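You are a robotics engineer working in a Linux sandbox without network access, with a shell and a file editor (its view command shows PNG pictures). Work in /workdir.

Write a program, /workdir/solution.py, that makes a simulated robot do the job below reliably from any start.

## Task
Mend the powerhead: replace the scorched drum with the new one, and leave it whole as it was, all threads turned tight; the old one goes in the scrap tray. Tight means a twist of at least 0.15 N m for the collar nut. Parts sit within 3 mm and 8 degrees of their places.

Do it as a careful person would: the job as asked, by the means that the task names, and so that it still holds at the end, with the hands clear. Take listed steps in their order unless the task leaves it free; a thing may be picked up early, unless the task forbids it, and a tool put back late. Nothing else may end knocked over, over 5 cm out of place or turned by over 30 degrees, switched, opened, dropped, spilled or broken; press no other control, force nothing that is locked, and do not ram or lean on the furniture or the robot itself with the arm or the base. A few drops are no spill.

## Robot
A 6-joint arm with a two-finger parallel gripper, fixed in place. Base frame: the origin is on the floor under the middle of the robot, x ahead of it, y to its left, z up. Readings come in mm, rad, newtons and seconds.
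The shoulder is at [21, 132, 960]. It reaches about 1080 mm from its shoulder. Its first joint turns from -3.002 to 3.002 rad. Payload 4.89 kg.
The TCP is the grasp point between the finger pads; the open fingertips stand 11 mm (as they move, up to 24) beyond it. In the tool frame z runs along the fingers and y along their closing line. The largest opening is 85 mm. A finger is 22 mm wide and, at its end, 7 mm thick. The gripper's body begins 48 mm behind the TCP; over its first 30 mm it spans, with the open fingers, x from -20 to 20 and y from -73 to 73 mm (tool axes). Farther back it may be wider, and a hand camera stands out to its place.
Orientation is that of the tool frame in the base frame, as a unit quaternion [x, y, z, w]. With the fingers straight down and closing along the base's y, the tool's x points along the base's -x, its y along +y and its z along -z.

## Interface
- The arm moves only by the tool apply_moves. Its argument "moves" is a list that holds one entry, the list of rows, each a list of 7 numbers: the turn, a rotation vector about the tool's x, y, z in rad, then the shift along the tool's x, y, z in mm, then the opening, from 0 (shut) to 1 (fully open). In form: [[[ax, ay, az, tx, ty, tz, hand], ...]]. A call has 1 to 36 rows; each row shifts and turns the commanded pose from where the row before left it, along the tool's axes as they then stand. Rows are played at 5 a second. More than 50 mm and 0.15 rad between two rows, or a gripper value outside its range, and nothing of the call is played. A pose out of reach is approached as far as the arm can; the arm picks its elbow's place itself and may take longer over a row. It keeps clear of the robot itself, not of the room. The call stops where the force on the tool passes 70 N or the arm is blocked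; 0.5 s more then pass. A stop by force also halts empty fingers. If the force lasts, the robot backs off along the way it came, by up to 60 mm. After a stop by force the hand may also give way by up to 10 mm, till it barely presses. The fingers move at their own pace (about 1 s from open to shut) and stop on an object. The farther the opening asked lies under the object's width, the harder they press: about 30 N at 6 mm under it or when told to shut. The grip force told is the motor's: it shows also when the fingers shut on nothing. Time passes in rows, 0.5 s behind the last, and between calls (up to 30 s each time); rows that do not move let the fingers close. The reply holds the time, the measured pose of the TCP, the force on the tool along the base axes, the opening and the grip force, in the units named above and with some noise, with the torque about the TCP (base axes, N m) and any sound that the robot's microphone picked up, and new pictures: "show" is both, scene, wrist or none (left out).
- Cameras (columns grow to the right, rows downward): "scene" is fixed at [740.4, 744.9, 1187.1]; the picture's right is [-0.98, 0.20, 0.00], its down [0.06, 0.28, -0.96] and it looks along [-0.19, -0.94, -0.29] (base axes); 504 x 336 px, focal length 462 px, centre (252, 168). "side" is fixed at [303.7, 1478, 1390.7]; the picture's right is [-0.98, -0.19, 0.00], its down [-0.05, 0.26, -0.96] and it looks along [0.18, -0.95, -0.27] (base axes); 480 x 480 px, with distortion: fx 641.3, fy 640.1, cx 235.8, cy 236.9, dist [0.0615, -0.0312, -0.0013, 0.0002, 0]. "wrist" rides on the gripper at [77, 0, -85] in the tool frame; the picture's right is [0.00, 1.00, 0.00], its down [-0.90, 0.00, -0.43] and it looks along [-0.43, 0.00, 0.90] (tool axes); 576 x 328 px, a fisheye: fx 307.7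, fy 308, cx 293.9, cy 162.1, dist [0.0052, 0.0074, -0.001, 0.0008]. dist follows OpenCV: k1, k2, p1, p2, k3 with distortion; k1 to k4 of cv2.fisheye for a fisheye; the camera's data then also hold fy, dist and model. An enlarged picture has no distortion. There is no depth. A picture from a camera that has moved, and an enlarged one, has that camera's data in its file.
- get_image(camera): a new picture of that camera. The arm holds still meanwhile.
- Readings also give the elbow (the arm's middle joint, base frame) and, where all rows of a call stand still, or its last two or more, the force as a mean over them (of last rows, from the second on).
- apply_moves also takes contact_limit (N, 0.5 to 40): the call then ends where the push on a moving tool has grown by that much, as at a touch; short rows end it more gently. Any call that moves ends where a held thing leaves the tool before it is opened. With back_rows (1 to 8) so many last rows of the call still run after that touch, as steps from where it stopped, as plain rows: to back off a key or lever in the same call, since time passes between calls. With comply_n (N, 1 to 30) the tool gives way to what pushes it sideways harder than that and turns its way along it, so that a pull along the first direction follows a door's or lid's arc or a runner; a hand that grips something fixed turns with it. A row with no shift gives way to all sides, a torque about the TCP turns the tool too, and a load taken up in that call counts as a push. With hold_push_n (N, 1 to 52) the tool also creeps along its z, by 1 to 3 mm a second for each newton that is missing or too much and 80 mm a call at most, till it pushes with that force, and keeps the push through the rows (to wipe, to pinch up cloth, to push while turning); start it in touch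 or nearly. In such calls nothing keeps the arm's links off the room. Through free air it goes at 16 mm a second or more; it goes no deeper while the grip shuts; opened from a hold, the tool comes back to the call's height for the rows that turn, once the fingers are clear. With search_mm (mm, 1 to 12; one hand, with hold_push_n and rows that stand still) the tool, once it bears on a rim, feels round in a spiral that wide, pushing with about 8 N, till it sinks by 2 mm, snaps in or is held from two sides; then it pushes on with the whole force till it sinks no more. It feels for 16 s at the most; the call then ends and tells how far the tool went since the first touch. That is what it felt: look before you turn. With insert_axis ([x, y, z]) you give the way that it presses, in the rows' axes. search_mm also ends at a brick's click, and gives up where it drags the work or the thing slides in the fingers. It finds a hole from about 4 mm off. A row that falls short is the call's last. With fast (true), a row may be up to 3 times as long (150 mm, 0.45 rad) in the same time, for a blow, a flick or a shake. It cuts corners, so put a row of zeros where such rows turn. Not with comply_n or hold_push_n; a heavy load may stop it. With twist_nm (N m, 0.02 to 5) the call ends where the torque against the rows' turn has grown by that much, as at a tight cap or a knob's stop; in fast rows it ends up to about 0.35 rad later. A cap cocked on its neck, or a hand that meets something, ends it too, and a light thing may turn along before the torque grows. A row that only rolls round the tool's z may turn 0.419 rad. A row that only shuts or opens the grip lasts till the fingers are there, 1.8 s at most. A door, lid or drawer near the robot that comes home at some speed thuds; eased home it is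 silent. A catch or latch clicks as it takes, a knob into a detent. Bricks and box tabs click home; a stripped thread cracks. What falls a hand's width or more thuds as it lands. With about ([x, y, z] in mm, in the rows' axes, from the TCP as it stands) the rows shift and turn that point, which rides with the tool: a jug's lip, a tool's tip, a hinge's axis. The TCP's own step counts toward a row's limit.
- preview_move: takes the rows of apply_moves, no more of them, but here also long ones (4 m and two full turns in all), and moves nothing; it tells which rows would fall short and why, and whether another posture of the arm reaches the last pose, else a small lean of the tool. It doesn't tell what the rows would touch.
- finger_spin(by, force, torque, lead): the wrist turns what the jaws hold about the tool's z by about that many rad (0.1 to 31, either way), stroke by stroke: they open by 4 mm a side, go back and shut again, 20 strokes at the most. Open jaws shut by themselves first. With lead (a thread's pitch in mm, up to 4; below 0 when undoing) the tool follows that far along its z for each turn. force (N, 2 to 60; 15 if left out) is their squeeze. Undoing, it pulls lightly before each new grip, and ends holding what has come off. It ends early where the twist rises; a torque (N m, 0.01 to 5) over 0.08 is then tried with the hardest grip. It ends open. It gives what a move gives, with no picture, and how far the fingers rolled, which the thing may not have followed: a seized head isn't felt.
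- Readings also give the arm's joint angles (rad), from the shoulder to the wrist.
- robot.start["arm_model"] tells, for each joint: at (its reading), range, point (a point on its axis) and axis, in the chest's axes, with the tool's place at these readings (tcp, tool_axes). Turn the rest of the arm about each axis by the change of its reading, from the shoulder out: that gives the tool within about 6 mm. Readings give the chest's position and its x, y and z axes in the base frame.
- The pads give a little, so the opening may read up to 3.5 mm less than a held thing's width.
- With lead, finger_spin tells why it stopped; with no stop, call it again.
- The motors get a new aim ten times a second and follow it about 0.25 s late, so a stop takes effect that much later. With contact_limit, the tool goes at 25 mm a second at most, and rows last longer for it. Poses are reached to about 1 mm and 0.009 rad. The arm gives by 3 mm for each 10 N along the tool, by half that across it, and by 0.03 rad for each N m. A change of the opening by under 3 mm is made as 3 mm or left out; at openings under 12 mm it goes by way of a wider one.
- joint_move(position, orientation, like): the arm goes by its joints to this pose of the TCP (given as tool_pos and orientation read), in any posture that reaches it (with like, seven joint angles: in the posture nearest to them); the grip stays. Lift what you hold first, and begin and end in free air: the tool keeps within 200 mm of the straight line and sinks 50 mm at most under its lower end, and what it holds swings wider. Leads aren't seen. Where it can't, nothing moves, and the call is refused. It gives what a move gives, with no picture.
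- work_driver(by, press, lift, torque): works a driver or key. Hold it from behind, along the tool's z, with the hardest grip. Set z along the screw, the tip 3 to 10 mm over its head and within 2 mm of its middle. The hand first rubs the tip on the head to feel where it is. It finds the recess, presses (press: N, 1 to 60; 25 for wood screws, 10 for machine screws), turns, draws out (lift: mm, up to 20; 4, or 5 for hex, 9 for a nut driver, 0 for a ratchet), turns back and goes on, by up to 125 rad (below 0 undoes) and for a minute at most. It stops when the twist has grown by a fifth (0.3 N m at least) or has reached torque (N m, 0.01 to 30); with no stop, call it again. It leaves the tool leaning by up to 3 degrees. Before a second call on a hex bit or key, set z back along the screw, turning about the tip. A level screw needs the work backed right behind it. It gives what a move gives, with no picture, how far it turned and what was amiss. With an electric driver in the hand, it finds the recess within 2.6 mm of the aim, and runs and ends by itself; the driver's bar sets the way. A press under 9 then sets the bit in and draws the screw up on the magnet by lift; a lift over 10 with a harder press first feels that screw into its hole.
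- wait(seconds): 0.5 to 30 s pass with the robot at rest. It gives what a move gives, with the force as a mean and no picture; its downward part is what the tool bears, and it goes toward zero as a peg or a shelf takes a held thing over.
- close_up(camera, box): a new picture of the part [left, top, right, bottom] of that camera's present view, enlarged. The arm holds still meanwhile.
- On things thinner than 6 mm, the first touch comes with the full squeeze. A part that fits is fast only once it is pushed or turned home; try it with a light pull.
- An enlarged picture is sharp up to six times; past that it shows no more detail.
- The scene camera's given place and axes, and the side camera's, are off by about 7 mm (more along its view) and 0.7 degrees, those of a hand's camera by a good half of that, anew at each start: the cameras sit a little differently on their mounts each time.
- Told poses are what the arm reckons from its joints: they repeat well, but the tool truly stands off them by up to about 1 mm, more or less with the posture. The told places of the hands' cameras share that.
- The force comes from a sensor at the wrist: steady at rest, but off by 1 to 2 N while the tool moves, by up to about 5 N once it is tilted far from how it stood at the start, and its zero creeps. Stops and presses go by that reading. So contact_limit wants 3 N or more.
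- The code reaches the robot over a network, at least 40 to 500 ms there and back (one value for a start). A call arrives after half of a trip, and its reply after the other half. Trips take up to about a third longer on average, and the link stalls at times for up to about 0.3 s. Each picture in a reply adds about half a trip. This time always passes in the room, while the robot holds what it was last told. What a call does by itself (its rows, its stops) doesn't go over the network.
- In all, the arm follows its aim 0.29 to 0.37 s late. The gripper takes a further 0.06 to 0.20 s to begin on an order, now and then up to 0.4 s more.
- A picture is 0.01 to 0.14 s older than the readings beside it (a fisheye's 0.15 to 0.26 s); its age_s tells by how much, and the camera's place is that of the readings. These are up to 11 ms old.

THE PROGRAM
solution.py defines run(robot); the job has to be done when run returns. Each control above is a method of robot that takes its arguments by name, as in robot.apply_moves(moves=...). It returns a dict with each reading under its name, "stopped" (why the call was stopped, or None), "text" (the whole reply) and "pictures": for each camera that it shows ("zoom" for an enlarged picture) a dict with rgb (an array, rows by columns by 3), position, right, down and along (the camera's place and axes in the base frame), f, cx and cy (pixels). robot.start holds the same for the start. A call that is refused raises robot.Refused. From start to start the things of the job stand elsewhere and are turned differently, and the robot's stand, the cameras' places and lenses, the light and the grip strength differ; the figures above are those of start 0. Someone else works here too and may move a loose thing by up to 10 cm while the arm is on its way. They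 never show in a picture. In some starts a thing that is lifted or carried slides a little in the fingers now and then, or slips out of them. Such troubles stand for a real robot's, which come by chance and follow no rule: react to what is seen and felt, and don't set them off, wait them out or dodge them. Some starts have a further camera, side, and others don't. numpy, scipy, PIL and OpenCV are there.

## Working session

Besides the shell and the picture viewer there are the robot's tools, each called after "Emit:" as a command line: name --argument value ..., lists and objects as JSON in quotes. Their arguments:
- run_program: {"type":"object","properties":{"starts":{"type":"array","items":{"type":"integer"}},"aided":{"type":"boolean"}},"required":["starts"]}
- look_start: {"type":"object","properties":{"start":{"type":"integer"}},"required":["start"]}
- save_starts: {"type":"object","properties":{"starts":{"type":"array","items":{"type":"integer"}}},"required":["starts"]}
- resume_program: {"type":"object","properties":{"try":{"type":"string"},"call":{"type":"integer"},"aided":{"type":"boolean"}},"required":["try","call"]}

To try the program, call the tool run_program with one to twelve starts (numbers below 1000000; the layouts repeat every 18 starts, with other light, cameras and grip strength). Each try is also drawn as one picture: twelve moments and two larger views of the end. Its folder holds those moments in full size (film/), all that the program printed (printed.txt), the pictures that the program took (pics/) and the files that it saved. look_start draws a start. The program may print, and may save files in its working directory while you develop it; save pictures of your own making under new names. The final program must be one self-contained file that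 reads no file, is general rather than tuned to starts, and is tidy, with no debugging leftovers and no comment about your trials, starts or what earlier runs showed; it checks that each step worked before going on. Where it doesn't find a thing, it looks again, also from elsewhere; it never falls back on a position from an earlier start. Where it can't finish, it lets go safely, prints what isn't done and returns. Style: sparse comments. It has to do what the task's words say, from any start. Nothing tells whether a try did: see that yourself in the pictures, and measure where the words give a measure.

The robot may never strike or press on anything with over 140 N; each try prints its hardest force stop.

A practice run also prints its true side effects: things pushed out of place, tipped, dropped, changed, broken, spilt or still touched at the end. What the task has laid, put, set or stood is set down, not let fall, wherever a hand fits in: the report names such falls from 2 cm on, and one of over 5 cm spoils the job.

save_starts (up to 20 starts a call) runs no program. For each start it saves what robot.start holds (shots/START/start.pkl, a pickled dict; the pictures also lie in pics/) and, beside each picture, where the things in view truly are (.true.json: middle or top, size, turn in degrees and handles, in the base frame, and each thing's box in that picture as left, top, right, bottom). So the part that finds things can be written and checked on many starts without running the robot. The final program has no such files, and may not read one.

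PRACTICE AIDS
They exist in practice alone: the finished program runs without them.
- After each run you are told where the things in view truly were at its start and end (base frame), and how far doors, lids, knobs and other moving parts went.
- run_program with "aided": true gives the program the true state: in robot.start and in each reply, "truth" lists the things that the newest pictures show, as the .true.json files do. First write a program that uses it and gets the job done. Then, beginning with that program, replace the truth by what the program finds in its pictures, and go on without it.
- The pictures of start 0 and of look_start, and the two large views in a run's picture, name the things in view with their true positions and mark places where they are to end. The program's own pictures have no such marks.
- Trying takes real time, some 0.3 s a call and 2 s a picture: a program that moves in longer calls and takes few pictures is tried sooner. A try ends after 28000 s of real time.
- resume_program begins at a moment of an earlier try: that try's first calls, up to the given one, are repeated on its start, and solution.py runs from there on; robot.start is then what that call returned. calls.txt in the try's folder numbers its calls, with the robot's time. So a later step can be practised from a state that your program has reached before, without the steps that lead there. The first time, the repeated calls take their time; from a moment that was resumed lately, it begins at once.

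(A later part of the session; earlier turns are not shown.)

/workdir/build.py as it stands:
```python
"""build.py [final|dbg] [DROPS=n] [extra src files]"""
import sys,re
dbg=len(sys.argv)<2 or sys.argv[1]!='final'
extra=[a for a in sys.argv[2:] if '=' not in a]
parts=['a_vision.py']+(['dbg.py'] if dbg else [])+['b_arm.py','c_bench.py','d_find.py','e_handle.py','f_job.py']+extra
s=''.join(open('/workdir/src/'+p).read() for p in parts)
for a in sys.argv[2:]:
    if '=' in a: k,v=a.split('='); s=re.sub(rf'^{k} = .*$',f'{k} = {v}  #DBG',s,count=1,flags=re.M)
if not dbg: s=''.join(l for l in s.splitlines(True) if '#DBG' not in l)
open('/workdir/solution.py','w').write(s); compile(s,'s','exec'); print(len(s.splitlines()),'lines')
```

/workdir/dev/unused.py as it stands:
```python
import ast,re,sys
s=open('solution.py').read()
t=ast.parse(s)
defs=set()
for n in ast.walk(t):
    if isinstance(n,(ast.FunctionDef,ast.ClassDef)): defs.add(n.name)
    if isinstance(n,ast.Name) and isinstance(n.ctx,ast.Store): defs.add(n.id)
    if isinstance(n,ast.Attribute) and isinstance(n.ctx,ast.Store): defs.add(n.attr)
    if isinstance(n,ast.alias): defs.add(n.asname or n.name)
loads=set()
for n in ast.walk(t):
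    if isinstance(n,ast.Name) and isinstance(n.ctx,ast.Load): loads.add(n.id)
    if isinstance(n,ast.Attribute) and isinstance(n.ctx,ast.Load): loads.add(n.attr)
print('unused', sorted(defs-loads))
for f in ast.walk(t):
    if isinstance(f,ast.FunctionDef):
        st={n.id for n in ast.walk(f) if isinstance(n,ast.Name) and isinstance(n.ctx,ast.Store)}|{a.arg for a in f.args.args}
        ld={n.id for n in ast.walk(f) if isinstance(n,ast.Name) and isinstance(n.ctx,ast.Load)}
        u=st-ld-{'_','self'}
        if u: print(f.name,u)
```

```bash
cd /workdir && cat src/f_job.py
```

```text
# ---------------------------------------------------------------- the job

class Job(Handler):

    def get_ready(self):
        self.find_powerhead()
        self.feel_height()
        self.calibrate()
        self.survey(STATIONS)
        self.find_board()
        self.find_leaflet()
        if not self.sight_tray(self.earlier[STATIONS[0]][0]):
            self.find_tray()
        self.find_new_drum()
        at = self.frame.at
        shelf = self.board or Frame(at(280, -15, -BOARD_TOP), self.frame.yaw)
        self.sprocket.home, self.collar.home, self.nuts[0].home = (
            shelf.at(u, v, BOARD_TOP) for u, v in ((-3, 23), (55, 27), (55, -25)))
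        end = self.frame.local(shelf.origin)[0] + 80
        self.washer.home, self.nuts[1].home, self.cover.home = at(end + 45, 35), at(end + 45, -25), at(end + 195, 25)

    # ---- taking apart

    def regrip_rows(self, way):
        """Open, turn back for a stroke that way, and shut on the nut again, with the pull or push on it eased."""
        arm = self.arm
        arm.opening = self.held.width + 9
        back = np.trunc(arm.room(-way) / SIXTH) * SIXTH
        rows = arm.still() + arm.roll_rows(back, np.clip(0.2 * (arm.force[2] - 1), -0.8, 0.8)) + arm.still()
        arm.opening = 0.
        return rows + arm.still()

    def unscrew(self, nut):
        arm = self.arm
        left = (self.z(nut.seat + THREAD) - self.carried().pos[2]) / PITCH * 2 * np.pi
        for _ in range(14):
            if left < 2 and not arm.shift(UP * 4, step=1, touch=5) and arm.force[2] > -4:
                return
            rows = self.regrip_rows(1) if arm.room(1) < 1 else []
            stroke = arm.room(1)
            arm.play(rows + arm.roll_rows(0.3, step=0.1) + arm.roll_rows(stroke - 0.3, stroke * PITCH / 2 / np.pi))
            self.check_grip()
            left -= stroke
        raise Trouble('a collar nut does not come off')

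    def pick(self, part):
        self.take(part)
        threaded = part in self.nuts and any(np.linalg.norm(self.carried().pos - stud) < THREAD + 4
                                             for stud in self.studs)
        if threaded:
            self.unscrew(part)
        self.lift_out()
        if threaded:
            self.arm.roll_to(self.front)

    def park(self, part):
        self.pick(part)
        if part.home is None:
            place, pose = self.clear_place(part, 0., 0.)
        else:
            place, pose = part.home, self.pose_for(part.home, tool_axes(self.usual_yaw(part)))
        self.let_go(self.land(place, pose)[0])

    def take_off(self, part):
        self.again(lambda: self.park(part))
        if part is self.cover:
            self.survey(STATIONS[5:0:-1] + STATIONS[:5:-1])

    def in_tray(self, drum):
        view = self.look_from(STATIONS[0])
        if not self.sight_tray(view):
            self.find_tray()
            view = self.arm.picture()
        fit = measure(view, drum.outline, self.tray.at(0, 0, TRAY_FLOOR + drum.height), 30, drum.yaw, SIXTH / 2, 3)
        show('in tray', fit, drum.name)  #DBG
        drum.lost = fit.score < 0.35
        if not drum.lost:
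            drum.put(fit.pos, fit.yaw)
        return not drum.lost

    def over_tray(self, height):
        """The place in the tray for the held drum, and the lean with which the arm reaches that high over it."""
        arm = self.arm
        place = self.tray.at(0, 0, TRAY_FLOOR)
        outward = level(place - arm.shoulder, 0) / apart(place, arm.shoulder)
        for angle in np.arange(0, 0.7, 0.03):
            lean, spot = np.cross(outward, UP) * angle, place - outward * (8 if angle else 0)
            high = self.resting_tcp(spot + UP * height, tool_axes(self.front, lean))
            if arm.reaches(high, lean):
                return spot, lean, high
        raise Trouble('the scrap tray is out of reach')

    def scrap(self):
        drum = self.old_drum

        def step():
            self.pick(drum)
            for _ in range(4):
                _, lean, high = self.over_tray(65)
                self.travel(high, self.front, lean)
                expected = self.tray.origin
                if not self.sight_tray(self.arm.picture()):
                    self.find_tray()
                if apart(expected, self.tray.origin) < 8:
                    break
            place, lean, _ = self.over_tray(65)
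            self.touch_down(place, self.front, lean)
            self.let_go(place)
            if not self.in_tray(drum):
                raise Retry('the scorched drum is not in the tray')

        self.again(step)

    # ---- putting together

    def follow_slide(self):
        """See whether the held part has slid along the fingers, and allow for it."""
        arm, part = self.arm, self.carried()
        view = arm.close_up(part.pos, part.radius + 9)
        self.carried()
        fit = measure(view, part.outline, part.pos, 1.5, part.yaw)
        show(f'inhand {part.name} {apart(fit.pos, part.pos):.2f}', fit, part.name)  #DBG
        if fit.score > 0.4 and apart(fit.pos, part.pos) < 0.6:
            return
        slid = best(match(view, part.outline, part.pos - UP * d, 0.4, 5, (part.yaw,))
                    for d in np.arange(-1, part.depth, 0.4))
        show(f'SLID {part.name} {slid.pos[2] - part.pos[2]:.2f}', slid, part.name)  #DBG
        if slid.score > 0.3:
            self.grasp = (slid.pos - arm.pos) @ arm.axes

    def lower_onto(self, axis, gates, seat):
        """Lower the held part along an axis, lined up anew above each gate, until its top is at seat."""
        arm, part = self.arm, self.held

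        def at(top):
            return level(axis, self.z(top)) - tool_axes(arm.aim[3]) @ self.grasp

        def short():
            return self.carried().pos[2] - self.z(seat)

        self.follow_slide()
        for attempt in range(3):
            for gate in gates:
                above = at(gate + part.height + 2)
                if above[2] < arm.aim[2] + 4 and not arm.move(above, step=4, touch=6):
                    arm.settle(above)
            arm.move(at(seat - 3.8), step=2, touch=6)
            if 1 < short() < 4:
                arm.move(at(seat - 1.5), step=2, rest=2)
            note('lowered', part.name, 'short', round(short(), 1), 'xy', loc(part.pos) - loc(axis), arm.force)  #DBG
            if short() < 1.2:
                return
            if attempt == 1:
                arm.play(arm.still(2), hold_push_n=9., search_mm=2.5)
                arm.aim = arm.pose.copy()
            else:
                arm.shift(UP * 2)
        self.park(part)
        raise Retry(f'the {part.name} does not go home')

    def bring_over(self, axis, top, yaw):
        self.travel(level(axis, self.z(top + self.held.height + 14)) - tool_axes(yaw) @ self.grasp, yaw)

    def check_seated(self, part, axis, seat):
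        part.put(level(axis, self.z(seat)), self.carried().yaw)
        self.withdraw(part.width)
        fit = self.see(part, 4, 0.15)
        show(f'fitted {part.name} {apart(fit.pos, axis):.2f}', fit, part.name)  #DBG
        if fit.score < 0.35 or apart(fit.pos, axis) > 2.5:
            part.lost = True
            raise Retry(f'the {part.name} does not sit right')
        part.put(part.pos, fit.yaw)

    def fit(self, part, axis, gates, yaw=0., proud=0.):
        def step():
            self.pick(part)
            hand = self.front
            if part.period:
                hand = nearest(yaw + self.arm.yaw - self.carried().yaw, hand, part.period)
            self.bring_over(axis, gates[0], hand)
            self.lower_onto(axis, gates, part.seat + proud)
            self.check_seated(part, axis, part.seat + proud)

        self.again(step)

    def fit_new_drum(self):
        self.measure_shaft()
        self.fit(self.new_drum, self.shaft, [SHAFT_TOP - 8], self.frame.yaw)

    def holds_fast(self, part):
        """Try the part with a light pull; if it comes along, it stays in the fingers."""
        arm = self.arm
        self.take(part)
        start, idle = arm.aim[:3].copy(), min(arm.force[2], 0)
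        for _ in range(5):
            arm.shift(UP, rest=2)
            if arm.force[2] < idle - 2.5:
                arm.move(start)
                self.withdraw(part.width)
                return True
        return False

    def fit_collar(self):
        arm, collar = self.arm, self.collar
        for push in (30, 38, 38):
            self.fit(collar, self.shaft, [SHAFT_TOP], proud=COLLAR_SNAP)
            collar.put(level(self.shaft, self.z(collar.seat)), collar.yaw)
            arm.opening = 8.
            tips_on_top = collar.pos + UP * tip_length(arm.opening)
            arm.move(tips_on_top + UP * 6, rest=3)
            arm.move(tips_on_top - UP * 0.5 * push, step=1, touch=push)
            arm.move(tips_on_top + UP * 14)
            if self.again(lambda: self.holds_fast(collar)):
                return
        raise Trouble('the retaining collar does not snap home')

    def tighten(self):
        """Turn on in small steps until the twist is there, or the jaws begin to ride over the nut's corners."""
        arm = self.arm
        *opened, shut = self.regrip_rows(-1)
        arm.play(opened)
        idle, twist = arm.torque[2], 0.
        arm.play([shut])
        width = arm.width
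        for _ in range(24):
            arm.play(arm.roll_rows(-0.05))
            twist = max(twist, arm.torque[2] - idle)
            if twist > TWIST_AIMED or arm.width > width + 1:
                break
        note('twist', round(twist, 2), 'idle', idle, width, arm.width, arm.reply['grip_force'])  #DBG
        return twist > TWIST_NEEDED

    def screw_on(self, nut, stud):
        arm = self.arm

        def step():
            self.pick(nut)
            self.bring_over(stud, STUD_TOP, self.front)
            arm.roll_to(arm.yaw_limits(arm.pos)[1])
            self.lower_onto(stud, [STUD_TOP], nut.seat + THREAD + 0.6)
            arm.shift(-UP * 0.8)
            for count in range(12):
                rows = self.regrip_rows(-1) if count else []
                stroke = arm.room(-1)
                rows += arm.roll_rows(stroke, stroke * PITCH / 2 / np.pi, 0.41 if count < 6 else 0.1)
                arm.play(rows, twist_nm=0.12)
                self.check_grip()
                if arm.stopped and self.tighten():
                    self.check_seated(nut, stud, nut.seat)
                    arm.roll_to(self.front)
                    return
            raise Retry('a collar nut does not get tight')

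        self.again(step)

    def finish(self):
        if not self.in_tray(self.old_drum):
            self.scrap()

    def steps(self):
        return [
            ('find the powerhead, the tray and the new drum', self.get_ready),
            ('undo the outer collar nut', lambda: self.take_off(self.nuts[1])),
            ('undo the inner collar nut', lambda: self.take_off(self.nuts[0])),
            ('take off the cover', lambda: self.take_off(self.cover)),
            ('take off the retaining collar', lambda: self.take_off(self.collar)),
            ('take off the cup washer', lambda: self.take_off(self.washer)),
            ('take off the rim sprocket', lambda: self.take_off(self.sprocket)),
            ('put the scorched drum in the tray', self.scrap),
            ('fit the new drum', self.fit_new_drum),
            ('fit the rim sprocket',
             lambda: self.fit(self.sprocket, self.shaft, [SHAFT_TOP, HUB_TOP], self.new_drum.yaw)),
            ('fit the cup washer', lambda: self.fit(self.washer, self.shaft, [SHAFT_TOP])),
            ('push on the retaining collar', self.fit_collar),
            ('fit the cover', lambda: self.fit(self.cover, self.frame.at(*BLOCK), [STUD_TOP], self.frame.yaw)),
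            ('tighten the inner collar nut', lambda: self.screw_on(self.nuts[0], self.studs[0])),
            ('tighten the outer collar nut', lambda: self.screw_on(self.nuts[1], self.studs[1])),
            ('check the scrap tray', self.finish)]

    def stand_clear(self):
        """Lower whatever is held until it touches, let go, and raise the hand."""
        arm = self.arm
        if self.held:
            try:
                arm.shift(-UP * 250, step=4, touch=4)
            except Slipped:
                pass
            self.withdraw(arm.width)
        arm.move(arm.within_reach(level(arm.aim, max(arm.aim[2], BENCH_GUESS + 240))))


def run(robot):
    job = Job(robot)
    DBG['job'] = job; plan_drops(robot)  #DBG
    todo = job.steps()
    try:
        while todo:
            note('=====', todo[0][0])  #DBG
            todo[0][1]()
            todo.pop(0)
        print('Done: the new drum is fitted, both nuts are tight, and the scorched drum is in the tray.')
    except Exception as trouble:
        import traceback; note(traceback.format_exc())  #DBG
        print(f'Stopped: {trouble}. Not done:', '; '.join(name for name, _ in todo))
        note('STOP', trouble); robot.get_image(camera='scene')  #DBG
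    try:
        job.stand_clear()
    except (Trouble, robot.Refused) as trouble:
        print('The hand could not be drawn clear:', trouble)
```

```bash
cd /workdir && cat src/e_handle.py
```

```text
# ---------------------------------------------------------------- handling parts

MOST_LEAN = np.radians(61)
SET_LEAN = np.radians(45)


@dataclass
class Grip:
    cost: float
    tcp: np.ndarray
    axes: np.ndarray
    width: float
    slant: float = 0.  # of the fingers to the part's axis, about their closing line

    def among(self, others, within):
        return any(np.linalg.norm(self.tcp - g.tcp) < within and np.abs(self.axes - g.axes).max() < 0.3
                   and self.width == g.width for g in others)


def jaws_for(width):
    """The least opening with which to come down round that width."""
    return min(1.1 * width + 5, FULL_OPEN) if width else 0.


def slanted(axes, angle):
    return axes @ Rot.from_rotvec([0, angle, 0]).as_matrix()


def righting(part, slant):
    """The tilt with which a part can be set down from a grip at that slant, and the hand's lean then."""
    topples = np.arctan2(part.girth, part.height) - 0.012 * part.height
    most = MOST_LEAN if SET_LEAN + topples < slant < MOST_LEAN + topples else SET_LEAN
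    tilt = 0. if abs(slant) < most + topples else np.pi / 2 if abs(slant) < most + 1.6 else np.pi
    return tilt, np.clip(slant - np.copysign(tilt, slant), -most, most)


def square_grips(part):
    for spin, (up, slant) in product(part.grip_turns(), ((0, 0), (0.4, 0), (0.4, 0.25), (0.4, -0.25))):
        axes = slanted(part.axes @ tool_axes(spin), slant)
        tips = part.pos + part.axes @ [part.ahead, 0, (up - 1) * part.depth]
        yield Grip(up + 2 * abs(slant) - 9, tips - tip_length(part.width) * axes[:, 2], axes, part.width, slant)


def round_grips(part):
    """Grips across the widest step of a round part, or on its wall, at any slant."""
    tip, band = tip_length(part.girth), part.pos + part.band[:, None] * part.axes[:, 2]
    uphill = np.arctan2(part.axes[2, 1], part.axes[2, 0])
    for spin, slant in product(fan(uphill, np.pi, SIXTH / 4)[1:], fan(0, np.pi, np.pi / 12)[1:]):
        axes = slanted(part.axes @ tool_axes(spin), slant)
        if -axes[2, 2] < np.cos(MOST_LEAN):
            continue
        tilt, later = righting(part, slant)
        cost = (6 * tilt + np.arccos(min(-axes[2, 2], 1)) + 2 * abs(slant - later) * (tilt == 0) + abs(later)
                + 3 * abs(axes[2, 1]))
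        for past, aside in product((10, 7, 4, 2, 1, 0, -2), (0, -3, 3, -6, 6, -8, 8, -10, 10)):
            tcp = band.mean(0) + axes @ [aside, 0, past - tip]
            x, _, z = ((band - tcp) @ axes).T
            covered = ((abs(x) < 10) & (z < tip - 1)).mean() * np.ptp(part.band)
            if covered >= min(2.5, np.ptp(part.band)):
                yield Grip(cost - 0.3 * min(covered, 9) + 0.05 * abs(aside), tcp, axes, part.girth, slant)
        if part.wall and abs(slant) > 2.8:
            for side in (-1, 1):
                yield Grip(cost - 4, band.mean(0) + axes @ [0, side * part.wall, 1 - tip_length(5)], axes, 5., slant)


def face_grips(part):
    """Grips across the two faces of a part that stands on its edge."""
    tip = tip_length(part.height)
    for side, roll in product((1, -1), fan(0, np.pi, np.pi / 12)[1:]):
        axes = slanted(part.axes @ Rot.from_rotvec([side * np.pi / 2, 0, 0]).as_matrix(), roll)
        for past in (0.25, 0, -0.15):
            tcp = part.middle() + axes[:, 2] * (past * part.girth - tip)
            yield Grip(22 - 4 * past + np.arccos(min(-axes[2, 2], 1)), tcp, axes, part.height)


class Handler(Workplace):
    """Picks parts up, however they lie, and sets them down."""

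    def usual_yaw(self, part):
        return self.frame.yaw if part is self.cover else self.front

    def pose_for(self, tcp, axes):
        yaw, lean = yaw_and_lean(axes)
        return np.array([*tcp, nearest(yaw, np.mean(self.arm.yaw_limits(tcp))), *lean])

    def has_room(self, things, tcp, axes, width, gap=0.6):
        """Whether the hand can come down on tcp along its fingers and shut there on that width."""
        pose = self.pose_for(tcp, axes)
        low, high = self.arm.yaw_limits(tcp)
        ways = [-back * axes[:, 2] + up * UP for back, up in ((0, 0), (12, 0), (26, 0), (45, 0), (45, 30), (45, 60))]
        cloud = tcp + hand_cloud(width, jaws_for(width)) @ axes.T
        spare = np.linalg.norm(pose[4:])
        return (low + spare < pose[3] < high - spare
                and all(things.gaps(cloud[::thin] + way).min() > gap for thin in (13, 1) for way in ways)
                and all(self.arm.reaches(tcp + way, pose[4:]) for way in ways[::3])
                and things.gaps(self.arm.wrist(tcp, pose[4:])).min() > 55)

    def plain_yaw(self, part):
        """The yaw at which the part can be gripped from straight above, if any."""
        if part.upright:
            things, usual = self.obstacles(part), self.usual_yaw(part)
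            for yaw in sorted(nearest(part.yaw + part.grip_turns(), usual), key=lambda yaw: abs(yaw - usual)):
                if self.has_room(things, part.grip_point() + UP, tool_axes(yaw), part.width):
                    return self.pose_for(part.pos, tool_axes(yaw))[3]
        return None

    def spot(self, part):
        """Hover over the part and measure where it lies; gives the yaw to grip it with, or None."""
        for _ in range(3):
            yaw = self.plain_yaw(part)
            if yaw is None:
                break
            self.arm.opening = part.width + 20
            self.travel(level(part.grip_point(), part.pos[2] + 50), yaw)
            fit = self.see(part, 10)
            show('spot ' + part.name, fit, part.name)  #DBG
            if fit.score < 0.45:
                break
            moved = apart(fit.pos, part.pos)
            part.put(fit.pos, fit.yaw)
            if moved < 4:
                return self.plain_yaw(part)
        return None

    def shut_on(self, part, width, under=3.5):
        arm = self.arm
        arm.fingers(0)
        if -under < arm.width - width < 1.5:
            self.hold(part)
        return self.held is part

    def hold(self, part):
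        self.held, self.grasp_width = part, self.arm.width
        self.grasp = (part.pos - self.arm.pos) @ self.arm.axes
        self.grasp_axes = self.arm.axes.T @ part.axes
        note('hold', self.grasp, self.arm.width)  #DBG

    def carried(self):
        """The held part, with its pose brought up to date."""
        part = self.held
        part.pos, part.axes = self.arm.pos + self.arm.axes @ self.grasp, self.arm.axes @ self.grasp_axes
        return part

    def withdraw(self, width):
        arm = self.arm
        self.held = None
        arm.fingers(width + 12)
        arm.shift(-28 * arm.axes[:, 2], rest=2)

    def grip(self, part, yaw):
        arm, target = self.arm, part.grip_point()
        arm.opening = part.width + 12
        arm.move(level(target, part.pos[2] + 29), yaw)
        if not arm.move(target + UP * 0.8, step=4, touch=5):
            arm.settle(target, 0.45)
            if self.shut_on(part, part.width):
                fit = self.see(part, 3, 0.1)
                show('gripped ' + part.name, fit, part.name)  #DBG
                if fit.score > 0.35:
                    part.put(fit.pos, fit.yaw)
                    self.hold(part)
                return True
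        self.withdraw(part.width)
        return False

    def take(self, part):
        """End with the part upright in the fingers."""
        failed = []
        for _ in range(12):
            if self.held is part:
                return
            sought = part.lost
            if sought:
                self.search(part, trust_last=not failed)
            yaw = self.spot(part)
            if yaw is not None:
                part.lost = not self.grip(part, yaw)
            elif sought:
                self.rescue(part, failed)
            else:
                part.lost = True
        raise Trouble(f'the {part.name} could not be picked up')

    def lift_out(self):
        """Draw the held part off its shaft or stud, or from under the handle."""
        arm, part, things = self.arm, self.carried(), self.obstacles()
        cloud = part.cloud()
        body = join(cloud, arm.pos + hand_cloud(arm.width) @ arm.axes.T) + 5 * UP
        shifts = [far * way for far in range(0, 130, 6) for way in heading(fan(0, 2.6, np.pi / 6))]
        shifts = [shift for shift in shifts if not things.overhang(cloud + shift)]
        free = (s for s in shifts if not s.any() or all(things.gaps(body + k * s).all() for k in (0.25, 0.5, 0.75, 1)))
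        aside = next(free, shifts[0])
        rise = max(things.floors(cloud + aside, 18).max() + 5 - cloud[:, 2].min(), 5)
        for way in ([4 * UP, aside] if aside.any() else []) + [rise * UP]:
            if arm.shift(way, step=5, touch=32 if part is self.collar else 12):
                raise Retry(f'the {part.name} is caught on something')

    def resting_tcp(self, place, axes):
        """Where the TCP is when the held part rests with its middle over place."""
        load = self.load() @ axes.T
        middle = axes @ (self.grasp + self.grasp_axes @ self.held.shape.middle)
        lowest = min(load[:, 2].min(), (hand_cloud(self.arm.width) @ axes.T)[:, 2].min())
        return place - level(middle, lowest)

    def touch_down(self, place, yaw, lean=NO_LEAN):
        """Lower the held part until it rests; tells how much too early that was."""
        arm, part = self.arm, self.held
        goal = self.resting_tcp(place, tool_axes(yaw, lean))
        self.travel(goal + UP * (20 if part is self.cover else 12), yaw, lean)
        if not any(arm.move(goal - UP * depth, step=2.5, touch=4) for depth in (5, 16)):
            raise Retry(f'there is nothing under the {part.name}')
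        note('set down', part.name, 'off by', round(arm.pos[2] - goal[2], 1))  #DBG
        self.carried()
        return arm.pos[2] - goal[2]

    def let_go(self, place):
        part = self.held
        if part.axes[2, 2] > 0.9:
            part.put(level(part.pos, place[2] + part.height), part.yaw)
        else:
            part.lost = True
        self.withdraw(self.arm.width)

    def clear_place(self, part, tilt, lean):
        """A bare spot, and a pose for the hand in which it can set the part down there, with room to take it again."""
        arm, things, size = self.arm, self.obstacles(), part.shape.size
        places = [self.frame.at(u, v) for u in (*range(-360, -140, 20), *range(200, 680, 20))
                  for v in range(-60, 241, 20) if v - size > FRONT_EDGE + 30]
        side = np.sign(self.frame.local(arm.pos)[0] + 30)
        places.sort(key=lambda p: apart(p, arm.pos) + 500 * (side * self.frame.local(p)[0] < 0))
        for leans, place in product([(SET_LEAN, -SET_LEAN), (0,)] if tilt else [(0,)], places):
            place[2] = things.support(place, size)
            if place[2] > self.z(BOARD_TOP + 1) or not things.flat(place, size + 12):
                continue
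            for yaw in self.usual_yaw(part) + np.array([0, 2, -2, 1, -1, 3, -3]) * np.pi / 4:
                axes = slanted(tool_axes(yaw), lean)
                later = [slanted(tool_axes(yaw), angle) for angle in leans]
                width = part.girth if tilt else part.width
                if (self.has_room(things, self.resting_tcp(place + 5 * UP, axes), axes, arm.width, 3)
                        and all(self.has_room(things, place + 13 * UP - tip_length(width) * a[:, 2], a, width, 3)
                                for a in later)):
                    return place, self.pose_for(place, axes)
        raise Trouble(f'there is no room to set the {part.name} down')

    def land(self, place, pose, tilt=0., lean=0.):
        """Bring the held part to rest there, or on another spot if something lies in the way."""
        part, before = self.held, 0.
        sag = 18 if part is self.cover else 3
        for _ in range(5):
            early = self.touch_down(place, pose[3], pose[4:])
            if early < sag or abs(early - before) < sag:
                return place, pose
            before = early
            self.felt.append((Frame(place, 0.), [(0, 0, 0, 0, 0, early + BOARD_TOP, part.radius + 15)]))
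            place, pose = self.clear_place(part, tilt, lean)
        raise Trouble(f'no bare spot was found for the {part.name}')

    def turn_up(self, slant):
        """Set the held part down as near upright as the grip allows; a drum on its edge is gripped anew to go on."""
        arm, part = self.arm, self.held
        tilt, lean = righting(part, slant)
        note('turn up', round(np.degrees(tilt)), round(np.degrees(lean)))  #DBG
        place, pose = self.land(*self.clear_place(part, tilt, lean), tilt, lean)
        axis = part.axes[:, 2]
        mirrored = arm.pos - 2 * axis * (axis @ (arm.pos - part.pos) - part.band.mean())
        if (tilt == np.pi / 2 and part.wall
                and self.has_room(self.obstacles(), mirrored, tool_axes(pose[3], -pose[4:]), part.girth)):
            self.held = None
            arm.fingers(part.girth + 6)
            arm.follow([np.array([*mirrored, pose[3], *-pose[4:]])], rest=2)
            if not self.shut_on(part, part.girth, 6.5):
                raise Retry(f'the {part.name} has toppled')
            self.lift_out()
            self.touch_down(place, pose[3], pose[4:])
        self.let_go(place)

    def best_grip(self, part, failed):
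        things = self.obstacles(part)
        outward = tool_axes(self.usual_yaw(part))[:, 0]
        kinds = [square_grips] if part is self.cover else [square_grips, round_grips, face_grips]
        grips = [grip for kind in kinds for grip in kind(part)
                 if -grip.axes[2, 2] > np.cos(MOST_LEAN) and not grip.among(failed, 12)]
        grips.sort(key=lambda grip: grip.cost - 0.2 * grip.axes[:, 0] @ outward)
        grips = list(islice((grip for grip in grips if self.has_room(things, grip.tcp, grip.axes, grip.width)), 40))
        return min(grips, key=lambda g: g.cost - self.has_room(things, g.tcp, g.axes, g.width, 2.2), default=None)

    def best_drag(self, part, failed):
        """Where to set the shut fingertips on the part, and the shift that drags it to where there is more room."""
        things, cloud, middle = self.obstacles(part), part.cloud(), part.middle()
        top, core = level(middle, cloud[:, 2].max()), 0.5 * (cloud + middle) + UP
        shifts = []
        for way in heading(fan(0, 3, np.pi / 18)):
            for shift in np.outer(range(8, 50, 8), way):
                if (not things.gaps(core + shift).all()
                        or things.floors((top + shift)[None], -8)[0] < cloud[:, 2].min() - 12
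                        or self.frame.local(top + shift)[1] < min(FRONT_EDGE + 35, self.frame.local(top)[1])):
                    break
                shifts.append(shift)
        touches = []
        stances = [*product([0], (0, 4, -4, 8, -8, 11, -11), (0, 3, -3, 6, -6))]
        stances += [(side * slant, side * 11, 0) for slant in (0.2, 0.35, 0.5) for side in (1, -1)]
        for (slant, x, y), yaw in product(stances, fan(self.front, 2.9, np.pi / 12)):
            axes = slanted(tool_axes(yaw), slant)
            touches.append(Grip(np.hypot(x, 1.5 * y) / 4, top + axes @ [x, y, -tip_length(0)], axes, 0.))
        touches.sort(key=lambda touch: touch.cost)
        usable = (t for t in touches if not t.among(failed, 4) and self.has_room(things, t.tcp, t.axes, 0.))
        touches = list(islice(usable, 60))
        if not touches or not shifts:
            raise Trouble(f'the {part.name} lies where the fingers cannot get at it')
        around = middle + (part.shape.size + 8) * heading(fan(0, 3, np.pi / 18))
        shift = max(shifts, key=lambda s: (things.floors(around + s, 5) < middle[2]).mean()
                    + min(np.linalg.norm(s), 32) / 100)

        def ease(touch):
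            return sum(self.has_room(things, touch.tcp + k * shift, touch.axes, 0., gap)
                       for k, gap in ((0, 1.5), (0, 2.5), (0.25, 0.6), (0.5, 0.6), (1, 0.6))) - touch.cost

        return max(touches, key=ease), shift

    def drag(self, part, failed):
        arm = self.arm
        touch, shift = self.best_drag(part, failed)
        tcp, axes, pose = touch.tcp, touch.axes, self.pose_for(touch.tcp, touch.axes)
        failed.append(touch)
        arm.opening = 0.
        self.travel(tcp - 26 * axes[:, 2], pose[3], pose[4:])
        arm.settle(within=0.5)
        if not arm.move(tcp - 3 * axes[:, 2], step=4, touch=4):
            arm.move(tcp - 8 * UP, step=1, touch=3)
        note('nudge', loc(tcp), loc(tcp + shift), np.degrees(pose[3:]), 'from', loc(arm.pos), arm.force)  #DBG
        count = int(np.linalg.norm(shift) / 2)
        arm.play([[0, 0, 0, *(shift @ axes / count), 0]] * count,
                 hold_push_n=5., insert_axis=(-UP @ axes).tolist(), comply_n=7., contact_limit=20.)
        note('nudged to', loc(arm.pos), np.degrees(arm.pose[3:]), arm.force, arm.stopped)  #DBG
        arm.aim = arm.pose.copy()
        part.pos, part.lost = part.pos + level(arm.pos - tcp, 0) * 0.7, True
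        arm.shift(-26 * arm.axes[:, 2])

    def rescue(self, part, failed):
        """Bring a part that lies askew or out of the way to a bare spot."""
        arm, grip = self.arm, self.best_grip(part, failed)
        if grip is None:
            note('no grip', part.name)  #DBG
            return self.drag(part, failed)
        pose, fingers = self.pose_for(grip.tcp, grip.axes), grip.axes[:, 2]
        note('rescue', part.name, 'slant', round(np.degrees(grip.slant)), 'w', round(grip.width), 'cost', round(grip.cost, 1), loc(grip.tcp), np.degrees(pose[3:]))  #DBG
        arm.opening = jaws_for(grip.width)
        self.travel(grip.tcp - 45 * fingers, pose[3], pose[4:])
        if not arm.move(grip.tcp - 3 * fingers, step=4, touch=5):
            arm.settle(within=0.5)
            if not arm.move(grip.tcp, step=1, touch=4):
                arm.shift(-1.5 * UP, step=0.5, touch=3)
        try:
            if np.linalg.norm(arm.pos - grip.tcp) > 4 or not self.shut_on(part, grip.width, min(6.5, 0.6 * grip.width)):
                raise Retry(f'the {part.name} was missed')
            self.lift_out()
            self.turn_up(grip.slant)
        except Retry as trouble:
            note('RESCUE FAILED', trouble, arm.width)  #DBG
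            failed.append(grip)
            if self.held:
                self.carried()
            part.lost = True
            self.withdraw(grip.width)

    def again(self, step):
        """Do a step with a part, and begin it anew from where the part then is if it goes wrong."""
        for attempt in range(8):
            try:
                return step()
            except Retry as trouble:
                note('RETRY', trouble, loc(self.arm.pos))  #DBG
                if attempt == 7:
                    raise
                if self.held and isinstance(trouble, Slipped):
                    self.carried().lost = True
                    self.held = None
```

```bash
cd /workdir && cat src/b_arm.py src/c_bench.py
```

```text
# ---------------------------------------------------------------- moving

FULL_OPEN = 85.
NO_LEAN = np.zeros(3)


def tool_axes(yaw, lean=NO_LEAN):
    """Fingers down and the camera's side towards yaw, then tipped by the rotation vector lean."""
    return Rot.from_rotvec(lean).as_matrix() @ turn(yaw) @ np.diag([1., -1., -1.])


def yaw_and_lean(axes):
    hinge = np.cross(-UP, axes[:, 2])
    lean = hinge * np.arctan2(np.linalg.norm(hinge), -axes[2, 2]) / max(np.linalg.norm(hinge), 1e-9)
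    x = Rot.from_rotvec(-lean).apply(axes[:, 0])
    return np.arctan2(x[1], x[0]), lean


def tip_length(opening):
    return float(np.interp(opening, [0, 20, 30, 40, 55, 70, 85], [23.8, 24.1, 23.5, 22.4, 19.8, 16, 11]))


def ribbon(*corners):
    """Points on a strip along corners, each given as half the strip's width and a place in the other two axes."""
    lines = [np.linspace(a, b, int(np.linalg.norm(np.subtract(a, b)) / 7) + 2)[:-1]
             for a, b in zip(corners, corners[1:])]
    return np.array([(across, *place) for half, *place in join(*lines, corners[-1])
                     for across in np.linspace(-half, half, int(half / 3.7) + 2)])


WRIST = join(
    [(*xy, z) for z, size in ((-96, 72), (-108, 76), (-125, 76), (-150, 76), (-190, 80), (-240, 120))
     for xy in circle(size, 20)],
    ribbon((19, -38, -80), (19, -20, -48), (19, 20, -48), (19, 38, -80)),
    ribbon((5, 40, -110), (14, 62, -92), (14, 87, -78), (14, 98, -103))[:, [1, 0, 2]],
    ribbon((18, -31, -78), (18, -55, -78), (18, -55, -120))[:, [1, 0, 2]])


@lru_cache(64)
def hand_cloud(*openings):
    """Points on the hand's surface, in the tool's axes."""
    fingers = [ribbon((11, half, tip - 28), (11, half, tip), (11, half + 7, tip), (11, half + 7.5, tip - 5.5),
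                      (7, half + 10, tip - 5.5), (7, half + 10, tip - 13), (11, half + 12, tip - 25),
                      (17, half + 14, tip - 36), (17, half + 31, tip - 40),
                      (18, 62 + 0.26 * half, -55), (18, 56 + 0.3 * half, -80))
               for half, tip in ((opening / 2, tip_length(opening)) for opening in openings)]
    return join(WRIST, *fingers, *(finger * [1, -1, 1] for finger in fingers))


class Arm:
    """A pose is seven numbers: the TCP, the yaw (not wrapped) and the lean."""

    def __init__(self, robot):
        self.robot = robot
        self.read(robot.start)
        self.aim = self.pose.copy()
        self.opening = FULL_OPEN
        self.mount = np.zeros(6)
        self.lens = robot.start['pictures']['wrist']
        self.lens_pos = (self.lens['position'] - self.pos) @ self.axes
        self.lens_axes = View(self.lens).axes @ self.axes

        model = robot.start['arm_model']
        points, side = np.array(model['point']), np.array(model['axis'][1])
        radial = np.cross(side, UP)
        self.shoulder = points[0] + robot.start['chest position']
        self.offset = (model['tcp'] - points[0]) @ side
        self.span = sum(np.linalg.norm(np.cross(points[k + 1] - points[k], side)) for k in (2, 3)) - 12
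        self.hand_length = np.linalg.norm(np.cross(model['tcp'] - points[5], radial))
        self.wrist_length = (points[6] - points[5]) @ radial
        self.roll_range = min(model['range'][6][1], -model['range'][6][0]) - 0.22

    def read(self, reply):
        self.pos = np.array(reply['tool_pos'], float)
        self.axes = Rot.from_quat(reply['orientation']).as_matrix()
        self.force = np.array(reply.get('mean force', reply['ft_force']), float)
        self.torque = np.array(reply['torque'], float)
        self.width = reply['gripper_width']
        self.stopped = reply['stopped'] or ''
        yaw, lean = yaw_and_lean(self.axes)
        joints = reply['joint angles']
        self.yaw = nearest(yaw, np.pi + joints[0] - joints[6])
        self.pose = np.array([*self.pos, self.yaw, *lean])
        self.reply = reply  #DBG

    def bearing(self, pos):
        away = pos - self.shoulder
        return np.arctan2(away[1], away[0]) - np.arcsin(self.offset / np.hypot(away[0], away[1]))

    def yaw_limits(self, pos):
        middle = np.pi + self.bearing(pos)
        return middle - self.roll_range, middle + self.roll_range

    def room(self, way):
        """How far the wrist can still roll that way, as a signed angle."""
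        return self.yaw_limits(self.pos)[way > 0] - self.aim[3]

    def wrist(self, pos, lean):
        """Three points along the link behind the hand: its joints and its cap."""
        fingers = Rot.from_rotvec(lean).apply(-UP)
        joint = pos - self.hand_length * fingers
        link = np.cross(np.cross(fingers, turn(self.bearing(joint))[:, 0]), fingers)
        return joint - np.outer([0, 1, 1.3], link) * self.wrist_length / np.linalg.norm(link)

    def reaches(self, pos, lean=NO_LEAN):
        near, far, _ = self.wrist(pos, lean)
        away = far - self.shoulder
        return np.hypot(away @ turn(self.bearing(near))[:, 0], away[2]) < self.span

    def within_reach(self, pos):
        while not self.reaches(pos):
            pos = pos + 10 * level(self.shoulder - pos, 0) / apart(self.shoulder, pos)
        return pos

    def play(self, rows, **options):
        rows = [[float(x) for x in row[:6]] + [float(row[6]) / FULL_OPEN] for row in rows]
        for k in range(0, len(rows), 36):
            self.read(self.robot.apply_moves(moves=[rows[k:k + 36]], **options))
            trace(self, len(rows), options, k + 36 >= len(rows))  #DBG
            if self.stopped:
                break
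        if self.stopped or np.linalg.norm(self.pos - self.aim[:3]) > 8:
            self.aim = self.pose.copy()
        if 'left the tool' in self.stopped:
            raise Slipped('a part slipped out of the fingers')

    def still(self, count=1):
        return [[0] * 6 + [self.opening]] * count

    def follow(self, poses, step=45., touch=None, rest=1):
        """Go straight from pose to pose. With touch, stop at that force and tell whether it did."""
        start = self.aim if touch else self.aim + 0.4 * (self.pose - self.aim)
        rows = []
        for a, b in zip([start, *poses], poses):
            way = b - a
            count = int(np.ceil(max(np.linalg.norm(way[:3]) / step, (abs(way[3]) + np.linalg.norm(way[4:])) / 0.14, 1)))
            frames = [tool_axes(p[3], p[4:]) for p in np.linspace(a, b, count + 1)]
            rows += [[*Rot.from_matrix(r.T @ s).as_rotvec(), *(way[:3] @ r / count), self.opening]
                     for r, s in zip(frames, frames[1:])]
        self.aim = poses[-1].copy()
        if touch:
            self.play(rows, contact_limit=float(touch))
            return bool(self.stopped)
        rows = sabotage(self, rows)  #DBG
        self.play(rows + self.still(rest))
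        if self.stopped:
            raise Retry(f'the arm was stopped on its way ({self.stopped})')
        return False

    def move(self, pos, yaw=None, **options):
        return self.follow([np.array([*pos, self.aim[3] if yaw is None else yaw, *self.aim[4:]])], **options)

    def shift(self, by, **options):
        return self.move(self.aim[:3] + by, **options)

    def settle(self, pos=None, within=0.35):
        """Correct the aim until the readings agree with it."""
        if pos is not None:
            self.aim[:3] = pos
        for attempt in range(7):
            miss = self.aim[:3] - self.pos
            twist = Rot.from_matrix(self.axes.T @ tool_axes(self.aim[3], self.aim[4:])).as_rotvec()
            if max(np.hypot(*miss[:2]), abs(miss[2]) / 1.5, np.abs(twist).max() * 45) < within + 0.03 * attempt:
                return
            gain = 0.9 if np.linalg.norm(miss) > 1.2 else 0.6
            self.play([[*(0.5 * twist), *(gain * miss @ self.axes), self.opening]])

    def roll_rows(self, angle, rise=0., step=0.41):
        count = int(abs(angle) / step) + 1
        self.aim[2:4] += rise, angle
        return [[0, 0, -angle / count, 0, 0, -rise / count, self.opening] for _ in range(count)]

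    def roll_to(self, yaw):
        self.play(self.roll_rows(yaw - self.aim[3]) + self.still())

    def fingers(self, opening):
        self.opening = float(np.clip(opening, 0, FULL_OPEN))
        self.play(self.still(2))

    def view(self, reply, name):
        note_truth(reply, self)  #DBG
        return View({**reply['pictures'][name], 'position': self.pos + self.axes @ self.lens_pos}, self.mount)

    def picture(self):
        return self.view(self.robot.get_image(camera='wrist'), 'wrist')

    def close_up(self, point, radius):
        right, down, along = self.lens_axes @ self.axes.T
        eye = View({**self.lens, 'position': self.pos + self.axes @ self.lens_pos,
                    'right': right, 'down': down, 'along': along}, self.mount)
        size = np.array(self.lens['rgb'].shape[1::-1])
        half = max(radius * self.lens['f'] / np.linalg.norm(point - eye.pos), 45)
        middle = np.clip(eye.pixel(point), 12, size - 12)
        sides = np.minimum(half, np.minimum(middle, size - middle))
        box = [int(x) for x in (*(middle - sides), *(middle + sides))]
        return self.view(self.robot.close_up(camera='wrist', box=box), 'zoom')


# ---------------------------------------------------------------- the powerhead and its parts

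# The powerhead's frame: u from the crankshaft towards the studs, v towards the leaflet, z above the bench.
STUDS = (77., 125.)
STUD_TOP = 144.
SHAFT_TOP = 126.3
HUB_TOP = 114.
BLOCK = (13.8, 0., 146.)
BOARD_TOP = 10.
TRAY_RIM, TRAY_FLOOR = 28., 4.
LEAFLET_SLOPE = 0.54
FRONT_EDGE = -112.
BENCH_GUESS = 720.
STATIONS = [*((u, -40, 240) for u in (-270, -120, 30, 180, 330, 480)), (120, 120, 300), (-20, 120, 300)]
THREAD = 7.6
PITCH = 1.25
TWIST_AIMED, TWIST_NEEDED = 0.28, 0.2
COLLAR_SNAP = 1.2
STEEL, SCORCHED, BRASS, RED_PAINT = (0.08, -0.13), (0., 0.25), (0.34, -0.96), (0.86, -0.1)

# Blocks: the ranges of u, v and z, and a radius by which they are widened.
POWERHEAD_BLOCKS = [
    (-900, 900, -200, 400, -30, 0, 0), (-88, 168, -73, 73, 0, 12, 0), (-50, 130, -70, 70, 0, 40, 0),
    (-58, 147, -55, 55, 0, 85, 0), (48, 82, -72, -55, 0, 72, 0), (0, 78, 55, 90, 0, 80, 0),
    (-51, -45, -46, 46, 0, 106, 0), (-51, 60, 40, 46, 0, 106, 0), (58, 141, -26, 45, 0, 106, 0),
    (0, 0, 0, 0, 0, 100, 29), (0, 0, 0, 0, 0, SHAFT_TOP, 5), *((u, u, 0, 0, 0, STUD_TOP, 4) for u in STUDS),
    (-85, -58, -36, 36, 30, 72, 0), (-130, -130, -26, 26, 41, 59, 9),
    *((-130, -85, v, v, 41, 59, 9) for v in (-26, 26))]
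LEAFLET_BLOCKS = [(-215, 215, LEAFLET_SLOPE * z - 3, 170, 0, 1.3 * z + 6, 0) for z in 20 * (1.3 ** np.arange(11) - 1)]
BOARD_BLOCKS = [(-80, 80, -50, 50, 0, BOARD_TOP, 0), (-64, -38, 3, 46, 0, 18, 0),
                *((u, u, -23, -23, 0, 16, 3) for u in (-50, 0))]
TRAY_BLOCKS = [(-65, 65, -55, 55, 0, TRAY_FLOOR, 0), *((u, u, -54, 54, 0, TRAY_RIM, 2) for u in (-63, 63)),
               *((-64, 64, v, v, 0, TRAY_RIM, 2) for v in (-53, 53))]

SLOTS = [oblong(2.65, 48, at=(7 * k, 0)) for k in (-1, 0, 1)]
LABEL = rim(oblong(46, 12))
VENTS = join(*map(rim, SLOTS))
NUT_FACE = join(rim(hexagon(19)), ring(8.6))
COVER_FACE = join(LABEL, VENTS + [-46.7, 0, -14, 0, 0])
COVER_WHOLE = join(COVER_FACE, rim(oblong(194, 92, at=(32.2, 0)), -14))
SHAFT_END = join(ring(7.4), ring(10, -1.3))
TRAY = join(rim(oblong(130, 110)), rim(oblong(124, 104)))
BOARD = rim(oblong(160, 100))


class Frame:
    def __init__(self, origin, yaw):
        self.origin, self.yaw = origin, yaw

    def at(self, u, v, z=0.):
        return self.origin + turn(self.yaw) @ [u, v, z]

    def local(self, points):
        return (points - self.origin) @ turn(self.yaw)


class Obstacles:
    """Groups of blocks, each in a frame of its own."""

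    def __init__(self, groups):
        self.groups = [(frame, np.array(blocks, float).T) for frame, blocks in groups]
        self.bottoms, self.tops = (np.concatenate([b[k] + frame.origin[2] for frame, b in self.groups]) for k in (4, 5))

    def beside(self, points):
        """Level distance from each point to each block, below zero inside."""
        distances = []
        for frame, (u0, u1, v0, v1, _, _, radius) in self.groups:
            u, v = frame.local(points).T[:2, :, None]
            du, dv = np.maximum(u0 - u, u - u1), np.maximum(v0 - v, v - v1)
            distances.append(np.hypot(du.clip(0), dv.clip(0)) + np.maximum(du, dv).clip(max=0) - radius)
        return np.hstack(distances)

    def gaps(self, points):
        z = points[:, 2:]
        return np.hypot(self.beside(points).clip(0), z - np.clip(z, self.bottoms, self.tops)).min(1)

    def floors(self, points, margin=0.):
        return np.where(self.beside(points) <= margin, self.tops, self.tops[0]).max(1)

    def sunk(self, points, depth):
        """The share of the points that lie that deep inside a block."""
        z = points[:, 2:]
        return ((self.beside(points) < -1.5) & (z < self.tops - depth) & (z > self.bottoms + 2)).any(1).mean()

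    def flat(self, place, radius):
        return self.floors(place[None], radius)[0] == self.floors(place[None], -radius / 2)[0]

    def overhang(self, points):
        return ((self.beside(points) < 4) & (self.bottoms > points[:, 2].max())).any()

    def support(self, place, radius):
        """Height of what a thing of that radius would lie on."""
        return np.median(self.floors(place + 0.8 * radius * heading(fan(0, 2.5, 1))))


@dataclass(eq=False)
class Part:
    name: str
    outline: np.ndarray
    shape: Shape
    width: float            # between the fingers
    depth: float            # how far below its top the fingertips go
    seat: float             # height of its top when fitted
    period: float = 0.      # turn after which it looks the same; 0 if round
    reversible: bool = False
    ahead: float = 0.       # from its top's middle to where it is gripped
    wall: float = 0.        # radius of a wall that can be gripped from the open side
    dish: float = 0.        # depth of a hollow in its top in which another part rests
    tint: tuple = STEEL
    home: np.ndarray = None
    pos: np.ndarray = None  # its top's middle, as last seen
    axes: np.ndarray = None
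    lost: bool = False

    def __post_init__(self):
        self.height = -self.shape.cloud[:, 2].min()
        self.radius = np.hypot(*self.outline[:, :2].T).max()
        radii = np.hypot(*self.shape.cloud[:, :2].T)
        widest = self.shape.cloud[radii > 0.75 * radii.max(), 2]
        self.girth, self.band = 2 * radii.max(), np.linspace(widest.max(), widest.min(), 12)

    @property
    def yaw(self):
        return np.arctan2(self.axes[1, 0], self.axes[0, 0])

    @property
    def upright(self):
        return self.axes[2, 2] > np.cos(0.03)

    def put(self, pos, yaw):
        self.pos, self.axes = np.array(pos), turn(yaw)

    def middle(self):
        return self.pos + self.axes @ self.shape.middle

    def cloud(self):
        return self.pos + self.shape.cloud @ self.axes.T

    def grip_point(self):
        return self.pos + self.axes @ [self.ahead, 0, tip_length(self.width) - self.depth]

    def grip_turns(self):
        """The tool's yaws, from the part's own, at which the fingers meet it squarely."""
        return np.array([0, np.pi]) if self.ahead else np.pi / 2 + np.arange(0, 6.2, self.period or SIXTH / 2)

    def blocks(self):
        """A frame, and blocks in it that enclose the part."""
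        if not self.upright:
            cloud = self.cloud() - self.pos
            return Frame(self.pos, 0.), [(*np.ravel([cloud.min(0), cloud.max(0)], 'F'), 0)]
        return Frame(self.pos, self.yaw), [
            (*corners[:, 0].take([1, 0]), *corners[:, 1].take([2, 0]), bottom, top, 0) if len(corners) == 4
            else (0, 0, 0, 0, bottom, top - self.dish, np.hypot(*corners[0]))
            for corners, top, bottom in self.shape.solid]

    def attitudes(self):
        """The ways in which it may have come to lie."""
        if self.ahead:
            step, most, spins = 0.14, 0.8, fan(self.yaw, 0.55, 0.14)
        else:
            step, most = np.pi / 12, np.pi / 2 if self.reversible else np.pi
            spins = np.arange(0, self.period + 0.01, SIXTH / 3)[:3]
        return [Rot.from_rotvec(tilt * hinge).as_matrix() @ turn(spin) for tilt in np.arange(0, most + 0.01, step)
                for hinge in heading(np.linspace(0, 2 * np.pi, max(round(6 * np.sin(tilt) / step), 1), endpoint=False))
                for spin in spins]


def make_nut():
    shape = Shape([(hexagon(19), 0, -11.5), (circle(24), -11.5, -13)], [(circle(8.6), 1, -14)])
    return Part('collar nut', join(NUT_FACE, ring(24, -11.5, True)), shape, 19, 10, 145, SIXTH)


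def make_cover():
    steps = [(oblong(length, width, at=(32.2, 0)), top, bottom)
             for length, width, top, bottom in ((194, 92, -14, -17), (170, 89, -17, -30), (150, 40, -30, -40))]
    shape = Shape([(oblong(52, 26), 0, -14), *steps], [(oblong(46, 12), 1, -9)])
    return Part('clutch cover', COVER_FACE, shape, 26, 12, BLOCK[2], 2 * np.pi, ahead=14, tint=RED_PAINT)


def make_collar():
    shape = Shape([(circle(18), 0, -11)], [(circle(11), 1, -12)])
    return Part('retaining collar', join(ring(18), ring(11), ring(18, -11, True)), shape, 18, 6.2, 128, reversible=True)


def make_washer():
    shape = Shape([(circle(30), 0, -5.5)], [(circle(27), 1, -3.5), (circle(11), 1, -7)])
    outline = join(ring(29.7), ring(27), ring(11, -3.5))
    return Part('cup washer', outline, shape, 30, 4.8, 120.4, dish=3.5, tint=BRASS)


def make_sprocket():
    shape = Shape([(circle(36), 0, -9)], [(hexagon(21.8), 1, -10)])
    return Part('rim sprocket', join(ring(36), rim(hexagon(21.8))), shape, 36, 8, 113, SIXTH, reversible=True)


def make_drum(name, tint):
    shape = Shape([(hexagon(21), 0, -10), (circle(68), -10, -27.5)], [(circle(16.8), 1, -28), (circle(62), -13, -28)])
    outline = join(rim(hexagon(20.9)), ring(16.9), ring(68, -10)[::3])
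    return Part(name, outline, shape, 21, 9.2, HUB_TOP, SIXTH, wall=32.5, tint=tint)
```

```bash
cd /workdir && python3 build.py final && awk 'length>120' solution.py | wc -l && python3 dev/unused.py; grep -n "DBG\|note(\|show(\|open(\|truth" solution.py | head; cp solution.py final_044.py; rm -rf src_044; cp -r src src_044; sed -n 1,30p solution.py
```

```text
1774 lines
0
unused ['_', '__init__', '__post_init__']
"""Replace the scorched clutch drum of the powerhead. Lengths are in mm, angles in rad."""
from dataclasses import dataclass
from functools import lru_cache
from itertools import islice, product

import cv2
import numpy as np
from scipy.ndimage import maximum_filter, maximum_filter1d, minimum_filter
from scipy.optimize import least_squares, minimize
from scipy.spatial.transform import Rotation as Rot

UP = np.array([0., 0., 1.])
SIXTH = np.pi / 3
CHANCE = 0.2  # how well an edge matches clutter


class Trouble(Exception):
    """A step did not work."""


class Retry(Trouble):
    """A step did not work, but can be begun again."""


class Slipped(Retry):
    """The held part left the fingers."""


def turn(angle):
    c, s = np.cos(angle), np.sin(angle)
```

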